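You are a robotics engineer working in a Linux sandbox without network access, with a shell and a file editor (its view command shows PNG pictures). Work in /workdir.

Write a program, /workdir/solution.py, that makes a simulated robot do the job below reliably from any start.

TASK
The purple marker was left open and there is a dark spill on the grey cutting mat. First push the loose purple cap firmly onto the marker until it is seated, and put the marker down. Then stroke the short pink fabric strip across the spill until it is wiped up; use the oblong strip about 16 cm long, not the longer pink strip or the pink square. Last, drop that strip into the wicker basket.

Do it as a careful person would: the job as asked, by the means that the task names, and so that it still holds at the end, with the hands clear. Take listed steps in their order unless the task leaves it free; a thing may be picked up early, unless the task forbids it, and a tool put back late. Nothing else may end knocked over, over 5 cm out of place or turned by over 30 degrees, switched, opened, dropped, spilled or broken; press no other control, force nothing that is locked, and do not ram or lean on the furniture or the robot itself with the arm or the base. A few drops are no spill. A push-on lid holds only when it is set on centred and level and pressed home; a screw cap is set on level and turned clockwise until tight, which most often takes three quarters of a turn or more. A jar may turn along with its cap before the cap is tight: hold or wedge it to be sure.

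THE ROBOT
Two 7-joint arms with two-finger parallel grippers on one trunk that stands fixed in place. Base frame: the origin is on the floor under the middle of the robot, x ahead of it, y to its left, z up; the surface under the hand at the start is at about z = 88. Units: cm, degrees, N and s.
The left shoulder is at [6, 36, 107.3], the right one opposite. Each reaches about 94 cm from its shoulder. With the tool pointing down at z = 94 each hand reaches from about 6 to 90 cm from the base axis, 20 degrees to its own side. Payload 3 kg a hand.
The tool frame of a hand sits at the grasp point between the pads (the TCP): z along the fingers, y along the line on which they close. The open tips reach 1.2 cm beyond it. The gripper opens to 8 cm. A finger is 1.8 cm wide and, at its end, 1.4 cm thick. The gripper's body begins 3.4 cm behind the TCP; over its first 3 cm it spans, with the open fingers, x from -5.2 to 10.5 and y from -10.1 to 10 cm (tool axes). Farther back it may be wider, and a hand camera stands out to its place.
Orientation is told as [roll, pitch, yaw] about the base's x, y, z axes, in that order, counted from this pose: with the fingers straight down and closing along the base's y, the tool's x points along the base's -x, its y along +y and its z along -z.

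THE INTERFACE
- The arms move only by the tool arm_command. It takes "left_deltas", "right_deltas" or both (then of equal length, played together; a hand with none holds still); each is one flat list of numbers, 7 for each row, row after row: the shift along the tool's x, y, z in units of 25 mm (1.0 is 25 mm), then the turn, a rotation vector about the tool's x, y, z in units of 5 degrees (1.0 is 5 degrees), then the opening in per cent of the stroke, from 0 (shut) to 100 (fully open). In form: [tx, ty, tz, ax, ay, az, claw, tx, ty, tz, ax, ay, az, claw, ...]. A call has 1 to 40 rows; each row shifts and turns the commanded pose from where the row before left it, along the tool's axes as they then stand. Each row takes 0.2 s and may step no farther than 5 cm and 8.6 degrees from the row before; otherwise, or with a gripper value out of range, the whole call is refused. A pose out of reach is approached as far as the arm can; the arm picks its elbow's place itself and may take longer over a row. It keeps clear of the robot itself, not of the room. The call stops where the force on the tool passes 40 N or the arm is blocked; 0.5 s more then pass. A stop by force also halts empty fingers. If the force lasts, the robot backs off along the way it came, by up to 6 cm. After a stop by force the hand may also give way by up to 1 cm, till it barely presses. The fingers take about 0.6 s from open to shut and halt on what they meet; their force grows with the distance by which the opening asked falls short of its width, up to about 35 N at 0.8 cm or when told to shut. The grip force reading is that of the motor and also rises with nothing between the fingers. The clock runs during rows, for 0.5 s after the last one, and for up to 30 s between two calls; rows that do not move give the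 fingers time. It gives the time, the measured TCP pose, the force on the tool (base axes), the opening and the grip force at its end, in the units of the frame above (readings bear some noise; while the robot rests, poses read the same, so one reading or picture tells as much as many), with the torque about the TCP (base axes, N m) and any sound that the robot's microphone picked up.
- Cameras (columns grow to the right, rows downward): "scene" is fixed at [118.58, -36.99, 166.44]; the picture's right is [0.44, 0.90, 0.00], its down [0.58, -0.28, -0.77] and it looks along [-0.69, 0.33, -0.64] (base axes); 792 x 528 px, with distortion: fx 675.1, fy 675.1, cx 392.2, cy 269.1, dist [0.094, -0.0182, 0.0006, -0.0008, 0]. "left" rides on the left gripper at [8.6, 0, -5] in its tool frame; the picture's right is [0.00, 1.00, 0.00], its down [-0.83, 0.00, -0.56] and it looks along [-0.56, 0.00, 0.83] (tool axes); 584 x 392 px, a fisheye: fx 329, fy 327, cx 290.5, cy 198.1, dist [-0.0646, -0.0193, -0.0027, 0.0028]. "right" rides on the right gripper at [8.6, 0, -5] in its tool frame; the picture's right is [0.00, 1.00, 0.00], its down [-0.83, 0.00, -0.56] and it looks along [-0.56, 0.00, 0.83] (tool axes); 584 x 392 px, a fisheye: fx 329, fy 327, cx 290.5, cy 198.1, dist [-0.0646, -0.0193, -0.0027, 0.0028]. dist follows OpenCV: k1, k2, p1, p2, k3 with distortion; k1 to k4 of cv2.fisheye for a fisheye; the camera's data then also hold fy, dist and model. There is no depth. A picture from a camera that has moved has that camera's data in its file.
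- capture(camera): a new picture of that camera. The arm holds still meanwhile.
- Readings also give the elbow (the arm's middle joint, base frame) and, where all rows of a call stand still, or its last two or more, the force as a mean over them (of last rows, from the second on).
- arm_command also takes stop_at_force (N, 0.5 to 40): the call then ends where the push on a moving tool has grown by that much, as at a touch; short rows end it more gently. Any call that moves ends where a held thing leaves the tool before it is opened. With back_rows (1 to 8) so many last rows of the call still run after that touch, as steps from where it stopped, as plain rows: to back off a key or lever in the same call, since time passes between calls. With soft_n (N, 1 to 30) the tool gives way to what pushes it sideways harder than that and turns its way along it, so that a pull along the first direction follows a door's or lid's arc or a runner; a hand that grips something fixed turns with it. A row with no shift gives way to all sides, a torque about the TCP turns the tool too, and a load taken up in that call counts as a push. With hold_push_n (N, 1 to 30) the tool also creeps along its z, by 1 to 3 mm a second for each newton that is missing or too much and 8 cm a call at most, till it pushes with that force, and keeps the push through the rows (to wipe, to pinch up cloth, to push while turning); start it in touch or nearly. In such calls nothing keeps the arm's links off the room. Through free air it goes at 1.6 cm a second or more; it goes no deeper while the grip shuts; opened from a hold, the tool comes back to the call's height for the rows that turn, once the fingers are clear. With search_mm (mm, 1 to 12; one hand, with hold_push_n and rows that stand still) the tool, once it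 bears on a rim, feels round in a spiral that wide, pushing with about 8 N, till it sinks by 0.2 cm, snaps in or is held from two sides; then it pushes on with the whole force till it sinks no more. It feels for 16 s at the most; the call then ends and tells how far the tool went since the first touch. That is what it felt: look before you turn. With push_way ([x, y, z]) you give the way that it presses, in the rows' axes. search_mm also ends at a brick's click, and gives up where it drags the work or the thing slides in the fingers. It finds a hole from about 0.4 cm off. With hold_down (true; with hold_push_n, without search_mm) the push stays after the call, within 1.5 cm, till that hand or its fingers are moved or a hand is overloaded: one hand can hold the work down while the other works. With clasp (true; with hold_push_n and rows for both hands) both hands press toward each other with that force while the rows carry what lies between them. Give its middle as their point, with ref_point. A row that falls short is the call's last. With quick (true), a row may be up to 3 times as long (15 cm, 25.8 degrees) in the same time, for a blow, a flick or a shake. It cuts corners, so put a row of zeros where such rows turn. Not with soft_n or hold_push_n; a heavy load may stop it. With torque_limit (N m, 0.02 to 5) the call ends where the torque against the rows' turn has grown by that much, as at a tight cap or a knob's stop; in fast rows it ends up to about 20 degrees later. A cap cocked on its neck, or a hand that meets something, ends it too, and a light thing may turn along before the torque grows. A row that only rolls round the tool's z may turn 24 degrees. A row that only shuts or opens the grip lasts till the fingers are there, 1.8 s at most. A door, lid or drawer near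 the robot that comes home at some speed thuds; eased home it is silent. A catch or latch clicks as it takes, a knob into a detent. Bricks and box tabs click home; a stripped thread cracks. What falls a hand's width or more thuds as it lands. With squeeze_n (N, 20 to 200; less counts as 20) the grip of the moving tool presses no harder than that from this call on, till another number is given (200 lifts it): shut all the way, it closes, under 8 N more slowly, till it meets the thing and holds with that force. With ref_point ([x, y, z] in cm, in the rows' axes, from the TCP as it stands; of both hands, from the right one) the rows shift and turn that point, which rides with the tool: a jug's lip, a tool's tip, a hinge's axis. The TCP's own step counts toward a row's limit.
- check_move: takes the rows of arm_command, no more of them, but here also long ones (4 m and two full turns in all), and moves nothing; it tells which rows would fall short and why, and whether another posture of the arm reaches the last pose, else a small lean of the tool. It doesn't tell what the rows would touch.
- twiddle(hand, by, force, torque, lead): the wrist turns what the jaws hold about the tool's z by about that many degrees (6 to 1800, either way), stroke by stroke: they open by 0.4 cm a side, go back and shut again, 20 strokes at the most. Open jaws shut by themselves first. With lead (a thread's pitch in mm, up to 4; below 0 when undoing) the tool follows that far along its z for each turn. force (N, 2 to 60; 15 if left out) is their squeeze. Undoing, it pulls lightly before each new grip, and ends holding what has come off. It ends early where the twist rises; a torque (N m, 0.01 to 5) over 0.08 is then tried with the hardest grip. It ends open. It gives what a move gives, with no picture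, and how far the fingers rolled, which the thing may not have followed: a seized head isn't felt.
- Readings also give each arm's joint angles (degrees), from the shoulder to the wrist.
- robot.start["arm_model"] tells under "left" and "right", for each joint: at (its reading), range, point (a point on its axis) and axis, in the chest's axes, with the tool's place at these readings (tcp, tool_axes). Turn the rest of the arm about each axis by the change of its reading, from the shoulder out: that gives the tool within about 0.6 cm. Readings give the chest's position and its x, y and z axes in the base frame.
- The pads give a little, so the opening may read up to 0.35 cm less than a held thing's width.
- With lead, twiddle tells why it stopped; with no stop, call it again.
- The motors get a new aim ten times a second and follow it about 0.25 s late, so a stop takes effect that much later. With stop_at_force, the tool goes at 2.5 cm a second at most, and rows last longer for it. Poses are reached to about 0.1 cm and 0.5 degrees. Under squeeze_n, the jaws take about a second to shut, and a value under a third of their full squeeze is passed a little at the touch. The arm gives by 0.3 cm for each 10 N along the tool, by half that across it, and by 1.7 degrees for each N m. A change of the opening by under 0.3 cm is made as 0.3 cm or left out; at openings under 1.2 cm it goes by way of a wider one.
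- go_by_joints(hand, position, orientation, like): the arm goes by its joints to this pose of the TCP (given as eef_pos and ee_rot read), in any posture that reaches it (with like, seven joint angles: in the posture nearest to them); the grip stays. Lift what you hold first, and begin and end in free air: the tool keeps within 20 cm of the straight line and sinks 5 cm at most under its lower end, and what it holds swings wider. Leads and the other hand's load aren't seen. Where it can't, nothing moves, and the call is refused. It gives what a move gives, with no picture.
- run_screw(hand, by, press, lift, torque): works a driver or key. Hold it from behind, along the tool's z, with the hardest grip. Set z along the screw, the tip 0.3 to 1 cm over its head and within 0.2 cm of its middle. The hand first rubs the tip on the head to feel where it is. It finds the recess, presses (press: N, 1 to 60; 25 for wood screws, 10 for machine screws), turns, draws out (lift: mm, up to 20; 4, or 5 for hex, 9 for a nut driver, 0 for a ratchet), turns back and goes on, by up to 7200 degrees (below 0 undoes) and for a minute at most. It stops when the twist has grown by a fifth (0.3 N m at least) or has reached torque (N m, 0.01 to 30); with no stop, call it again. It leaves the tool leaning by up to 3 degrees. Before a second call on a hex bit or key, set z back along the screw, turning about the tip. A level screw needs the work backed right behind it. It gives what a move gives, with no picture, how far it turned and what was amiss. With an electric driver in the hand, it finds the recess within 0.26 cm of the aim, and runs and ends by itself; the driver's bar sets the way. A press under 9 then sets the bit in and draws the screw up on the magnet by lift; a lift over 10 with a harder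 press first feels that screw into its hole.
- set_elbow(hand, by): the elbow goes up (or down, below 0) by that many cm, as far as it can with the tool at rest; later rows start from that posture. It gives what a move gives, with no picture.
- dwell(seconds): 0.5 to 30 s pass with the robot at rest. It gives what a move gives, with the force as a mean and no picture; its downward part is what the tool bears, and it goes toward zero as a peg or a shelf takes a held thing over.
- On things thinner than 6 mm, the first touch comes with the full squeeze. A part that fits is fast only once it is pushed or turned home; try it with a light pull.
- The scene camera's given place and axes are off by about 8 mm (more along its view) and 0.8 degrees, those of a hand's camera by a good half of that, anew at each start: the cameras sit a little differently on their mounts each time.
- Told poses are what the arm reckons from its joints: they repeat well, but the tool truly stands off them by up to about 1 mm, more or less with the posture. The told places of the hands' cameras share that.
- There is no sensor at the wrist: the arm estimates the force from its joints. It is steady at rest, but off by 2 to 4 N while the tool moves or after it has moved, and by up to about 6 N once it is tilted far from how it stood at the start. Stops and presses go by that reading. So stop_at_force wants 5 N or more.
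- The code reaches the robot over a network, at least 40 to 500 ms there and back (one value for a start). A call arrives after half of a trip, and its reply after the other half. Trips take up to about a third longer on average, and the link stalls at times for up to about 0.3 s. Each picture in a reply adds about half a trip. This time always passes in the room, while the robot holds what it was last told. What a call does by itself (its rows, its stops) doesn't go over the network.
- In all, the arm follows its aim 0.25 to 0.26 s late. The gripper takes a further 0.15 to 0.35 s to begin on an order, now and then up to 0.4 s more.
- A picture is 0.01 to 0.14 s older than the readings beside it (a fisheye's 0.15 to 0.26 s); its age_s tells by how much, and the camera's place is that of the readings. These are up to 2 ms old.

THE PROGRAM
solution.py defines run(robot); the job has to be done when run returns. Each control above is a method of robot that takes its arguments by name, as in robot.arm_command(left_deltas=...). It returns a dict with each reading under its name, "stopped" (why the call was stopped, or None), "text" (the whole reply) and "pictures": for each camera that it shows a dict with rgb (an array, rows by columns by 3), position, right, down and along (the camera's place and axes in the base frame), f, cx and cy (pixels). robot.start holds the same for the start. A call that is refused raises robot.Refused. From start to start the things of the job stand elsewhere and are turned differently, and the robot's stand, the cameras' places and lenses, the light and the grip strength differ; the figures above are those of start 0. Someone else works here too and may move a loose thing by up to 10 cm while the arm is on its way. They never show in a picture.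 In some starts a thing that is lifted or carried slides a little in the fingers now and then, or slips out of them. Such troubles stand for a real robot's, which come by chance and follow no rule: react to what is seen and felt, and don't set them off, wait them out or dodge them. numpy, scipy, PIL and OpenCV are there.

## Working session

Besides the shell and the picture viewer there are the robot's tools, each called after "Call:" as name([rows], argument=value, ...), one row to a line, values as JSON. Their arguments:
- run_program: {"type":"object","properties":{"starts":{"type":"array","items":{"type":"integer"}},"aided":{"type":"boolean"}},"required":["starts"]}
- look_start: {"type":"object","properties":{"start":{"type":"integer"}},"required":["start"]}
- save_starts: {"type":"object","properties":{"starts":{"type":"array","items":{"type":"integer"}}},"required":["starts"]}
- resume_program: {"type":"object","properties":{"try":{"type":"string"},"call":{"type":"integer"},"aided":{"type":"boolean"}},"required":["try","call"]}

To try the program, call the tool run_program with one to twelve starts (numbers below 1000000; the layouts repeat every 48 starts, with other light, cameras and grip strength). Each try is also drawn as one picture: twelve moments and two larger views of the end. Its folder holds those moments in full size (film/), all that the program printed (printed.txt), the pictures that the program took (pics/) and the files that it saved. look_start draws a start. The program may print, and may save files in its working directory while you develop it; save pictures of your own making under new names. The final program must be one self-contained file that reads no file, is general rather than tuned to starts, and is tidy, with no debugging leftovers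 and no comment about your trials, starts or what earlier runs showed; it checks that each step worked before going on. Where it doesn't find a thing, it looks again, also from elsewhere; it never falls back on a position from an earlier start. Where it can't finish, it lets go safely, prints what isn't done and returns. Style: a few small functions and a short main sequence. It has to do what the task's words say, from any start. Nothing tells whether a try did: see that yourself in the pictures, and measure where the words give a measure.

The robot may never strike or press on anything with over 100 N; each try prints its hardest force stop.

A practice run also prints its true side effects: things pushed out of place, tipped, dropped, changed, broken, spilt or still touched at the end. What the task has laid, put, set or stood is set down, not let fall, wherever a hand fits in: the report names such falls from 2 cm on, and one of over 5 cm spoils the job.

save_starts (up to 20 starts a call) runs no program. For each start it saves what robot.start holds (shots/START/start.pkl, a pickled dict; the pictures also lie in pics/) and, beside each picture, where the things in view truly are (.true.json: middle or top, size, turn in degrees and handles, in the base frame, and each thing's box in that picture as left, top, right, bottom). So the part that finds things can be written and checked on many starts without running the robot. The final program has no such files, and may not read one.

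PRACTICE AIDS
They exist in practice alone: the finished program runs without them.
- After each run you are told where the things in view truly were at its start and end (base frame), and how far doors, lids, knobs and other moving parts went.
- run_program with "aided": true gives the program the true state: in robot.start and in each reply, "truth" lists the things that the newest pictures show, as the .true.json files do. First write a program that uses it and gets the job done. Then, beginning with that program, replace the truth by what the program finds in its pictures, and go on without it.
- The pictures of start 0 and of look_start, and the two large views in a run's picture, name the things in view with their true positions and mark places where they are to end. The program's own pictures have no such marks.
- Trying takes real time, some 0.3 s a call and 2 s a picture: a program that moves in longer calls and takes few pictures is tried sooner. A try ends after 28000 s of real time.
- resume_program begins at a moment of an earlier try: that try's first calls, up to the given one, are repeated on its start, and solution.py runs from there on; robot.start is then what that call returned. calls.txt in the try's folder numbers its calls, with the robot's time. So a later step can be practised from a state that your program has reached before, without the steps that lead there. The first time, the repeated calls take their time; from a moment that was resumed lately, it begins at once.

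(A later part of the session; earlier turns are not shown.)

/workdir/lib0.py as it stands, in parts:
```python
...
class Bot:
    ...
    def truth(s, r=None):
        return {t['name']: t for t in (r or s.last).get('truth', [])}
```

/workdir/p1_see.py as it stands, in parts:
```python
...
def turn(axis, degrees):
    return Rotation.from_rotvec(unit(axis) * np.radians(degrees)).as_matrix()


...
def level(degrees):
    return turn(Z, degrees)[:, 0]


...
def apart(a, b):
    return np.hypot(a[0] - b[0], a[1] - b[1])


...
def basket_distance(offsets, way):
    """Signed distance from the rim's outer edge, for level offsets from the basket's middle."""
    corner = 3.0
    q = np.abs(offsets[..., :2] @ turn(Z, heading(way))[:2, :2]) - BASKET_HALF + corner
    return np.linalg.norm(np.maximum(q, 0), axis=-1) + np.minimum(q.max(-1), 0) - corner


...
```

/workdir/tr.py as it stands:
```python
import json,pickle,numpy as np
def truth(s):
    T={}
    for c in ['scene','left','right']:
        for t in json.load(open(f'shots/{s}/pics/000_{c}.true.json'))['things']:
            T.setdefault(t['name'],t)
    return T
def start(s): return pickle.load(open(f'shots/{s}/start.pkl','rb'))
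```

View /workdir/v/a.png

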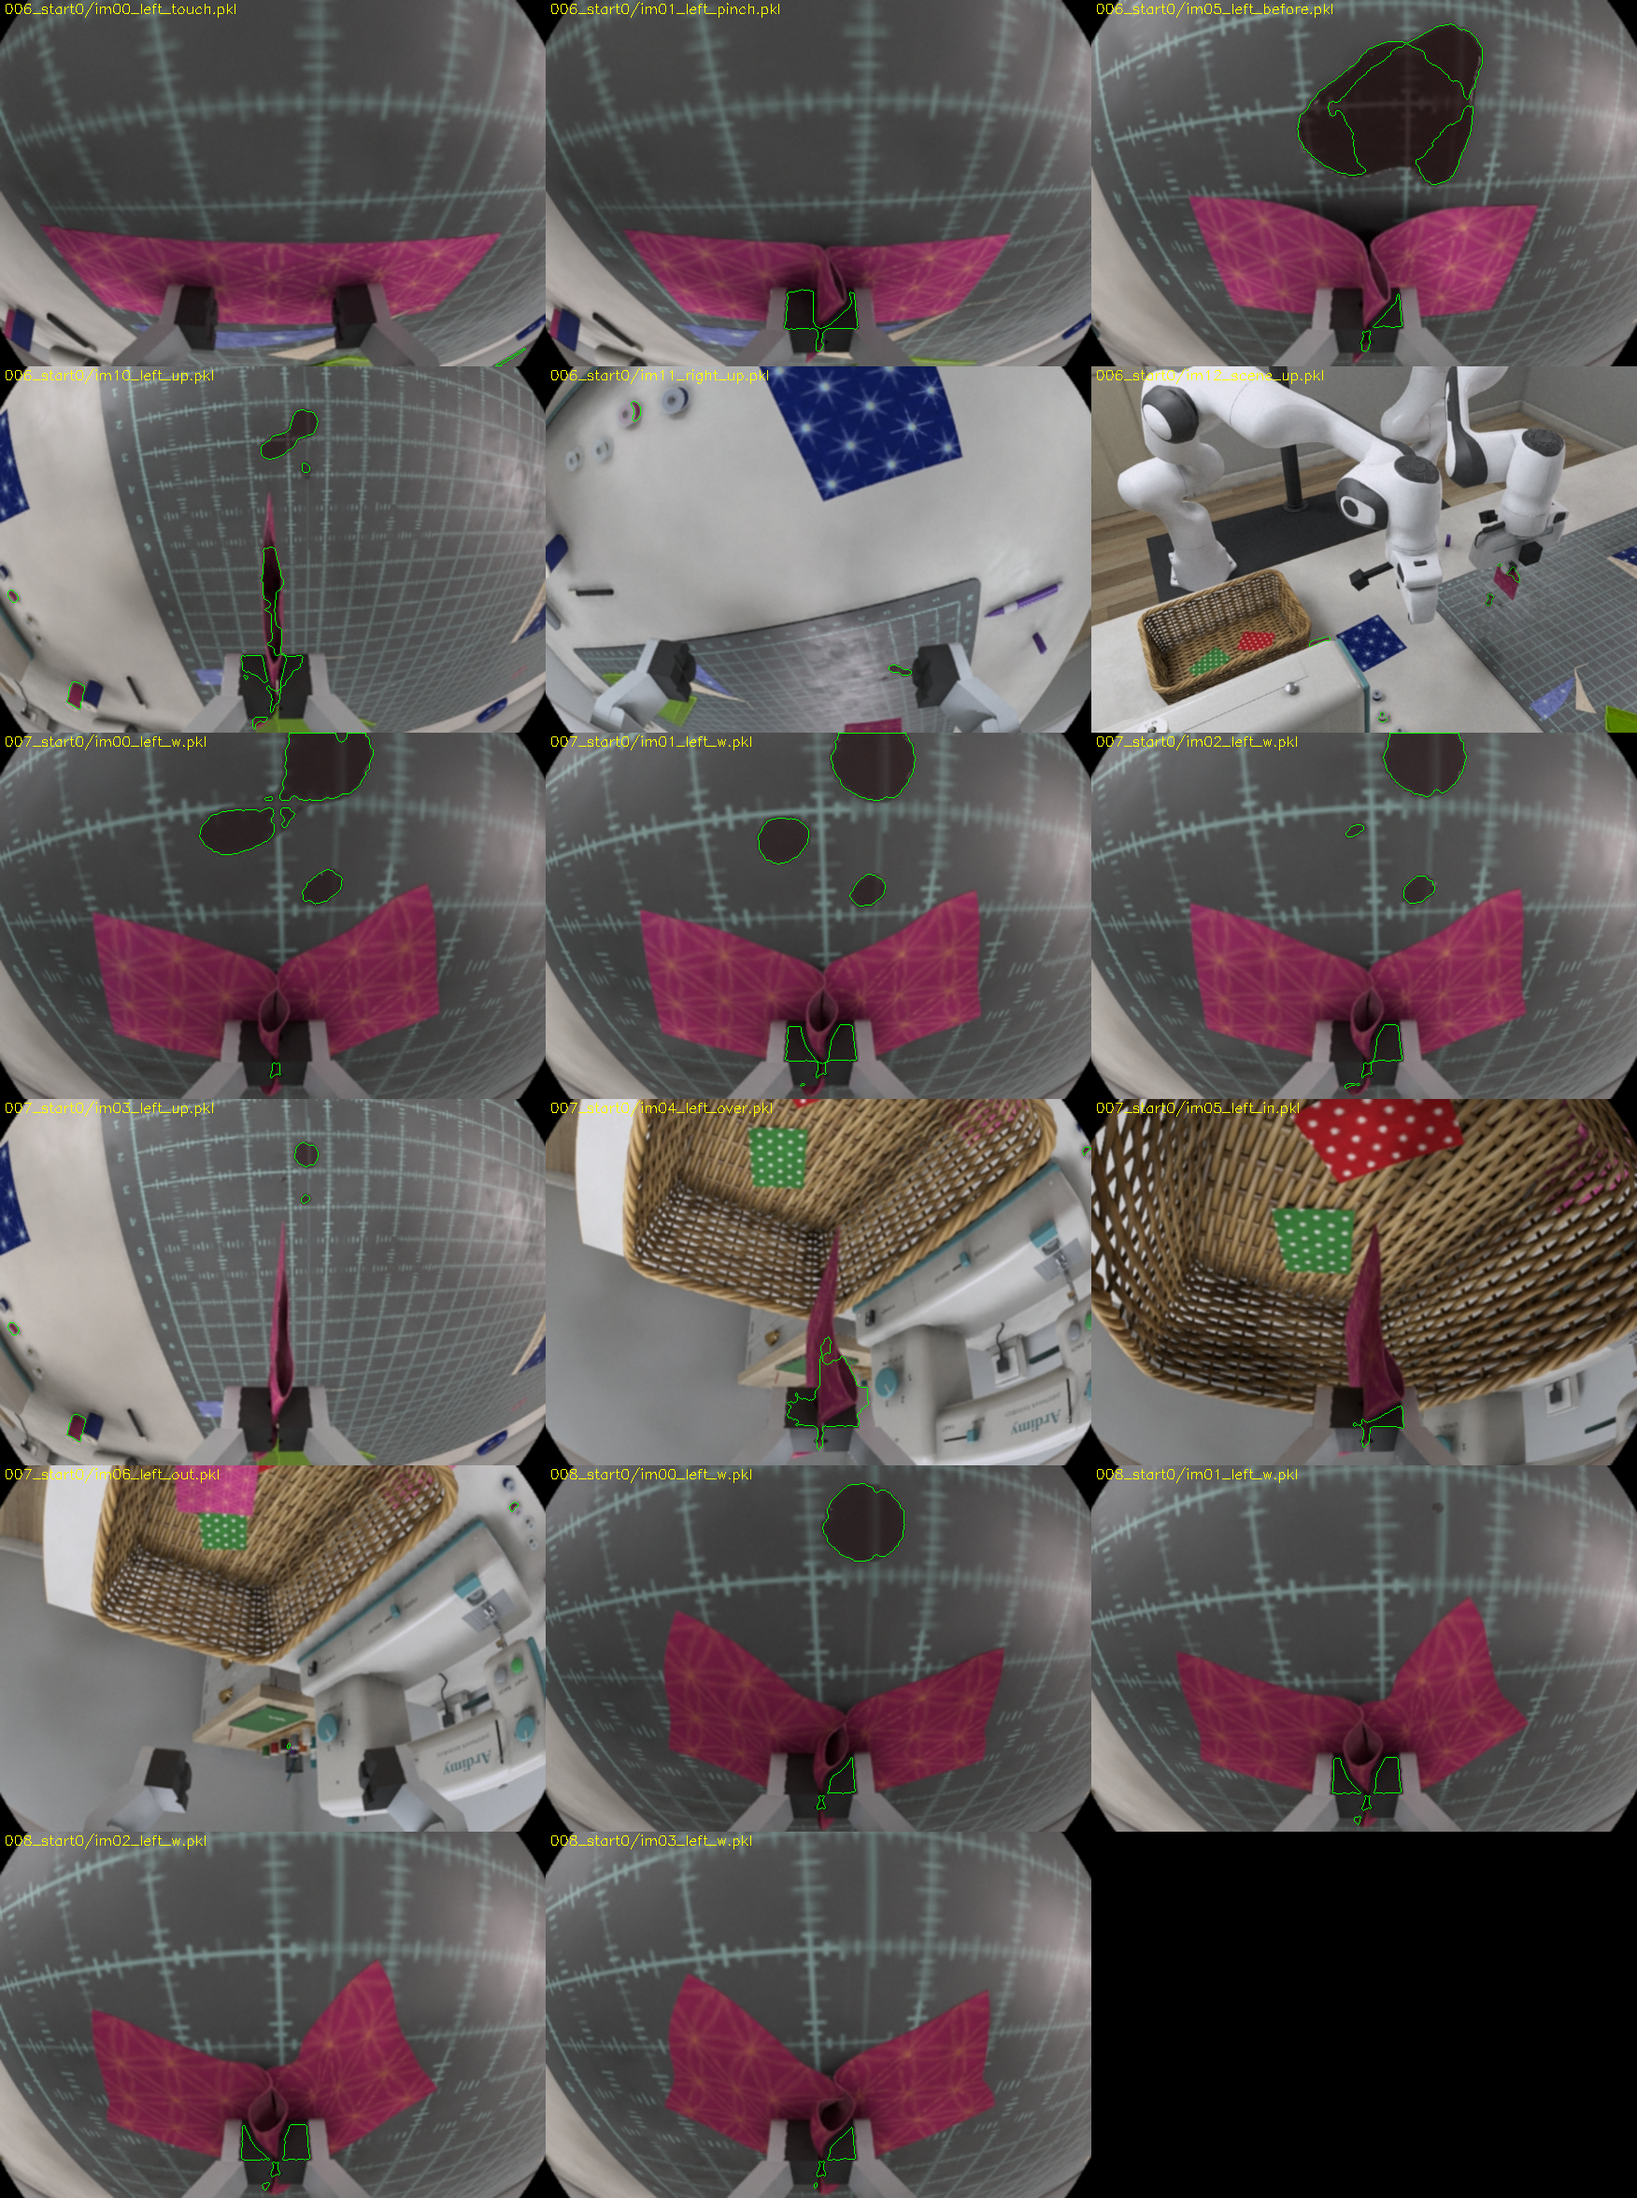

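```bash
cd /workdir && ls runs/004_start0/pics | head -8; cat runs/004_start0/pics/$(ls runs/004_start0/pics | grep json | sed -n 5p) | head -c 900; echo; head -5 runs/004_start0/calls.txt | cut -c1-200; python3 - <<'EOF'
from t_see import *
import pickle
r=pickle.load(open('runs/004_start0/im03_left_up.pkl','rb')); print(r.keys()); print({k:v for k,v in r['pictures']['left'].items() if k!='rgb'})
d=start(0); print(d.keys())
for s in range(36):
    T=truth(s); m=T['purple fabric marker']; mc=np.array(m['centre']); b=T['wicker basket']; st=np.array(T['short pink fabric strip']['centre'])
    d=start(s)
    pts=mc+np.outer(np.linspace(-3,3,3),level(m['yaw']+90))
    sp=mc+turn(Z,m['yaw']+90)@[16.5,6.3,0]
    print(s,'mk',mc[:2],round(m['yaw']+90),'bask',np.array(b['centre'])[:2],b['yaw'],b['size'],'d %.1f'%basket_distance(pts-b['centre'],level(b['yaw'])).min(),'strip R %.0f L %.0f'%(apart(st,[6,-36]),apart(st,[6,36])),'spill R %.0f'%apart(sp,[6,-36]),np.array(d['left_eef_pos']),np.array(d['right_eef_pos']),d['left_ee_rot'],d['right_finger_gap'])
EOF
```

```text
000_left.json
000_left.png
000_right.json
000_right.png
000_scene.json
000_scene.png
002_left.json
002_left.png
{"position": [31.54, 24.78, 95.72], "right": [-0.0359, 0.9994, -0.0003], "down": [0.8278, 0.0299, 0.5602], "along": [0.5599, 0.0199, -0.8283], "f": 329.0, "cx": 290.5, "cy": 198.1, "fy": 327.0, "dist": [-0.0646, -0.0193, -0.0027, 0.0028], "model": "fisheye", "age_s": 0.189}
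1 2.2 s arm_command
2 2.7 s capture
3 4.7 s arm_command
4 5.2 s capture
5 7.0 s arm_command
dict_keys(['stopped', 'text', 'taken', 'truth', 'pictures'])
{'position': array([ 31.5,  24.9, 102.8]), 'right': array([-0.,  1., -0.]), 'down': array([0.8, 0. , 0.6]), 'along': array([ 0.6,  0. , -0.8]), 'f': 329.0, 'cx': 290.5, 'cy': 198.1, 'fy': 327.0, 'dist': array([-0.1, -0. , -0. ,  0. ]), 'model': 'fisheye', 'age_s': 0.181}
dict_keys(['stopped', 'text', 'clock', 'left_eef_pos', 'left_ee_rot', 'left_wrist_force', 'left_torque', 'left_finger_gap', 'left_gripper_force', 'left_joint angles', 'left_elbow', 'right_eef_pos', 'right_ee_rot', 'right_wrist_force', 'right_torque', 'right_finger_gap', 'right_gripper_force', 'right_joint angles', 'right_elbow', 'chest position', 'chest axes', 'pictures', 'arm_model'])
0 mk [44.9 15.4] 2 bask [ 51.4 -35.5] 93.0 [30.0, 22.0, 11.0] d 36.1 strip R 94 L 78 spill R 80 [ 50.4  30.8 121.6] [ 49.9 -14.5 126.8] [0.0, 0.0, 0.0] 8.0
1 mk [41.7  8.2] -1 bask [ 48.7 -43.8] -128.0 [30.0, 22.0, 11.0] d 34.9 strip R 86 L 77 spill R 73 [ 57.6  32.6 121.2] [ 56.7 -18.5 122.4] [0.0, 0.1, 0.1] 7.99
2 mk [42.9 10. ] 7 bask [ 43.  -40.4] -169.0 [30.0, 22.0, 11.0] d 38.3 strip R 91 L 76 spill R 76 [ 47.   26.2 127.7] [ 45.1 -17.9 130.2] [0.0, 0.0, 0.0] 8.0
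3 mk [40.7 17.1] 7 bask [ 52.5 -33.1] 173.0 [30.0, 22.0, 11.0] d 37.6 strip R 93 L 72 spill R 79 [ 47.6  30.8 123.7] [ 55.7  -5.2 126.3] [0.0, 0.0, -0.1] 8.02
4 mk [39.6 14.5] 7 bask [ 51.  -22.9] 9.0 [30.0, 22.0, 11.0] d 27.6 strip R 91 L 72 spill R 77 [ 58.5  35.  131. ] [ 47.9  -7.7 124.1] [0.0, 0.0, -0.1] 8.01
5 mk [38.8  9.5] 5 bask [ 43.1 -17.6] -125.0 [30.0, 22.0, 11.0] d 10.0 strip R 87 L 72 spill R 72 [ 53.5  30.7 130.1] [ 57.4 -11.6 123.1] [0.0, 0.0, 0.0] 8.0
6 mk [43.  13.3] 6 bask [ 43.3 -28.2] 177.0 [30.0, 22.0, 11.0] d 30.0 strip R 92 L 75 spill R 78 [ 49.2  34.6 121. ] [ 47.6  -9.5 125. ] [0.0, 0.0, 0.0] 7.99
7 mk [44.7  8.4] -5 bask [ 50.6 -21.2] 107.0 [30.0, 22.0, 11.0] d 13.9 strip R 88 L 81 spill R 74 [ 57.   37.4 127. ] [ 56.2 -12.2 127. ] [0.0, 0.0, 0.0] 8.0
8 mk [42.7  8.5] -3 bask [ 41.8 -39.3] 175.0 [30.0, 22.0, 11.0] d 36.6 strip R 87 L 79 spill R 73 [ 49.5  22.2 127.5] [ 56.6 -15.6 128.9] [0.0, 0.0, 0.0] 8.0
9 mk [40.   7.8] 5 bask [ 46.4 -43.5] 113.0 [30.0, 22.0, 11.0] d 34.9 strip R 87 L 74 spill R 72 [ 60.   24.4 128.1] [ 65.6 -20.3 120.5] [0.0, 0.1, 0.0] 8.0
10 mk [43.2  6.2] -2 bask [ 40.3 -15.3] -19.0 [30.0, 22.0, 11.0] d 9.4 strip R 86 L 79 spill R 72 [ 54.9  27.3 127.8] [ 57.8 -14.8 129.9] [0.0, 0.0, 0.1] 8.0
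11 mk [41.2 14. ] 3 bask [ 41.3 -24.8] 1.0 [30.0, 22.0, 11.0] d 27.7 strip R 91 L 74 spill R 77 [ 49.7  34.8 126.8] [ 55.7  -5.3 125.1] [0.0, 0.0, -0.1] 8.0
12 mk [44.2 18.4] -6 bask [ 37.  -16.9] -168.0 [30.0, 22.0, 11.0] d 21.7 strip R 92 L 78 spill R 81 [ 51.6  39.4 126.3] [ 52.3 -11.5 125.8] [0.0, 0.0, 0.0] 7.99
13 mk [40.5  5.6] 2 bask [ 36.1 -19.6] -65.0 [30.0, 22.0, 11.0] d 7.9 strip R 85 L 76 spill R 70 [ 52.8  30.6 120.4] [ 63.9 -26.  123.4] [-0.1, 0.0, -0.1] 8.0
14 mk [40. 15.] 7 bask [ 47.7 -26.3] 0.0 [30.0, 22.0, 11.0] d 29.9 strip R 91 L 72 spill R 77 [ 55.3  38.5 125. ] [ 47.2 -11.2 128. ] [0.0, 0.0, 0.1] 8.0
15 mk [40.7 10.2] 3 bask [ 40.7 -24.2] -68.0 [30.0, 22.0, 11.0] d 17.4 strip R 88 L 74 spill R 74 [ 53.6  33.2 120.3] [ 51.6  -8.3 120.5] [0.0, 0.0, -0.1] 7.99
16 mk [45.   1.8] 1 bask [ 48.4 -55.4] 68.0 [30.0, 22.0, 11.0] d 40.1 strip R 87 L 82 spill R 71 [ 61.9  22.9 122.3] [ 51.  -32.1 126.7] [0.0, 0.0, 0.0] 7.99
17 mk [39.6 13.7] 2 bask [ 31.6 -17.7] 81.0 [30.0, 22.0, 11.0] d 16.7 strip R 89 L 73 spill R 75 [ 45.9  37.9 129.9] [ 51.7  -7.  122.7] [0.0, 0.0, 0.0] 7.99
18 mk [42.1  6. ] 6 bask [ 53.6 -25. ] 92.0 [30.0, 22.0, 11.0] d 16.5 strip R 88 L 76 spill R 72 [ 48.1  25.7 123. ] [ 56.8 -24.4 123.2] [0.0, 0.1, 0.0] 8.0
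19 mk [39.4  9.7] 4 bask [ 41.2 -37.4] -109.0 [30.0, 22.0, 11.0] d 30.0 strip R 87 L 73 spill R 73 [ 53.8  29.6 121.1] [ 52.4 -14.2 128.9] [0.0, 0.0, 0.0] 8.0
20 mk [ 41.5 -12.4] -4 bask [ 34.4 -64. ] 80.0 [30.0, 22.0, 11.0] d 36.7 strip R 77 L 87 spill R 60 [ 48.3   4.5 131.1] [ 43.7 -42.  125. ] [0.0, 0.0, 0.0] 8.0
21 mk [37.3 10.7] 2 bask [ 34.  -14.4] 132.0 [30.0, 22.0, 11.0] d 8.0 strip R 85 L 72 spill R 72 [ 46.   39.2 125.5] [ 56.6 -15.9 126.5] [0.0, 0.0, 0.0] 8.0
22 mk [40.3 18.7] 3 bask [ 43. -39.] -13.0 [30.0, 22.0, 11.0] d 44.2 strip R 93 L 72 spill R 80 [ 54.   44.2 127.2] [ 53.5 -11.3 127.2] [0.0, 0.0, 0.0] 8.0
23 mk [41.1 10.1] 1 bask [ 38.4 -18.1] -59.0 [30.0, 22.0, 11.0] d 10.8 strip R 88 L 76 spill R 74 [ 52.7  29.3 127.5] [ 53.7 -11.6 128.3] [0.0, 0.0, 0.0] 8.0
24 mk [39.9  9.9] 4 bask [ 41.4 -35.3] 52.0 [30.0, 22.0, 11.0] d 27.9 strip R 88 L 74 spill R 73 [ 53.4  28.9 124. ] [ 56.5 -16.6 130.5] [-0.1, 0.1, 0.0] 8.01
25 mk [38.2 10.2] 1 bask [ 32.6 -37.5] 100.0 [30.0, 22.0, 11.0] d 31.5 strip R 85 L 73 spill R 72 [ 60.3  32.3 128.4] [ 55.2 -21.1 121.3] [0.0, 0.0, 0.0] 8.0
26 mk [41.8 14.4] -4 bask [ 40.5 -21.1] 96.0 [30.0, 22.0, 11.0] d 19.6 strip R 89 L 76 spill R 77 [ 48.4  35.5 125.1] [ 47.7  -8.7 130. ] [0.0, 0.0, 0.0] 8.0
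27 mk [41.3  1. ] -5 bask [ 34.6 -27.6] -31.0 [30.0, 22.0, 11.0] d 15.7 strip R 81 L 81 spill R 67 [ 47.6  19.7 122.7] [ 48.2 -22.4 121.8] [0.1, -0.1, 0.0] 7.99
28 mk [41.4  8.7] 2 bask [ 48.1 -43.2] -79.0 [30.0, 22.0, 11.0] d 36.8 strip R 87 L 76 spill R 73 [ 48.7  27.  122.6] [ 53.5 -19.8 130.2] [0.0, 0.0, -0.1] 8.0
29 mk [38.2 16.6] 0 bask [ 35.8 -14.4] -50.0 [30.0, 22.0, 11.0] d 13.7 strip R 89 L 71 spill R 76 [ 43.1  32.7 124.3] [ 51.1 -10.4 120.6] [0.0, 0.0, 0.0] 8.0
30 mk [41.6 12.4] 4 bask [ 53.5 -37.4] -3.0 [30.0, 22.0, 11.0] d 38.1 strip R 90 L 75 spill R 76 [ 54.6  30.6 125.3] [ 59.3 -13.9 124.1] [0.0, 0.0, 0.0] 8.0
31 mk [44.7  6.1] -3 bask [ 50.3 -46.2] 16.0 [30.0, 22.0, 11.0] d 39.8 strip R 87 L 81 spill R 73 [ 49.   18.2 125.3] [ 47.6 -25.3 124.8] [0.0, 0.1, 0.0] 8.0
32 mk [43.   5.4] 1 bask [ 35.3 -20.5] -112.0 [30.0, 22.0, 11.0] d 10.7 strip R 87 L 79 spill R 72 [ 55.7  26.9 121.7] [ 59.6 -21.8 124.2] [0.0, 0.0, 0.0] 8.0
33 mk [40.4 15.1] 4 bask [ 46.8 -29.1] 20.0 [30.0, 22.0, 11.0] d 31.9 strip R 91 L 73 spill R 77 [ 49.3  37.2 126.7] [ 47.9  -8.3 129.1] [0.0, 0.0, -0.1] 8.0
34 mk [40.7  8.5] -5 bask [ 32.8 -21.2] 77.0 [30.0, 22.0, 11.0] d 15.3 strip R 85 L 77 spill R 71 [ 55.7  38.1 126.3] [ 49.5 -17.3 125.1] [0.0, 0.0, 0.0] 8.01
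35 mk [38.8  8.2] -1 bask [ 38.4 -51.2] 109.0 [30.0, 22.0, 11.0] d 42.4 strip R 84 L 75 spill R 70 [ 46.2  14.8 130.2] [ 46.  -15.7 130.1] [-0.5, 0.1, 0.1] 8.01
```

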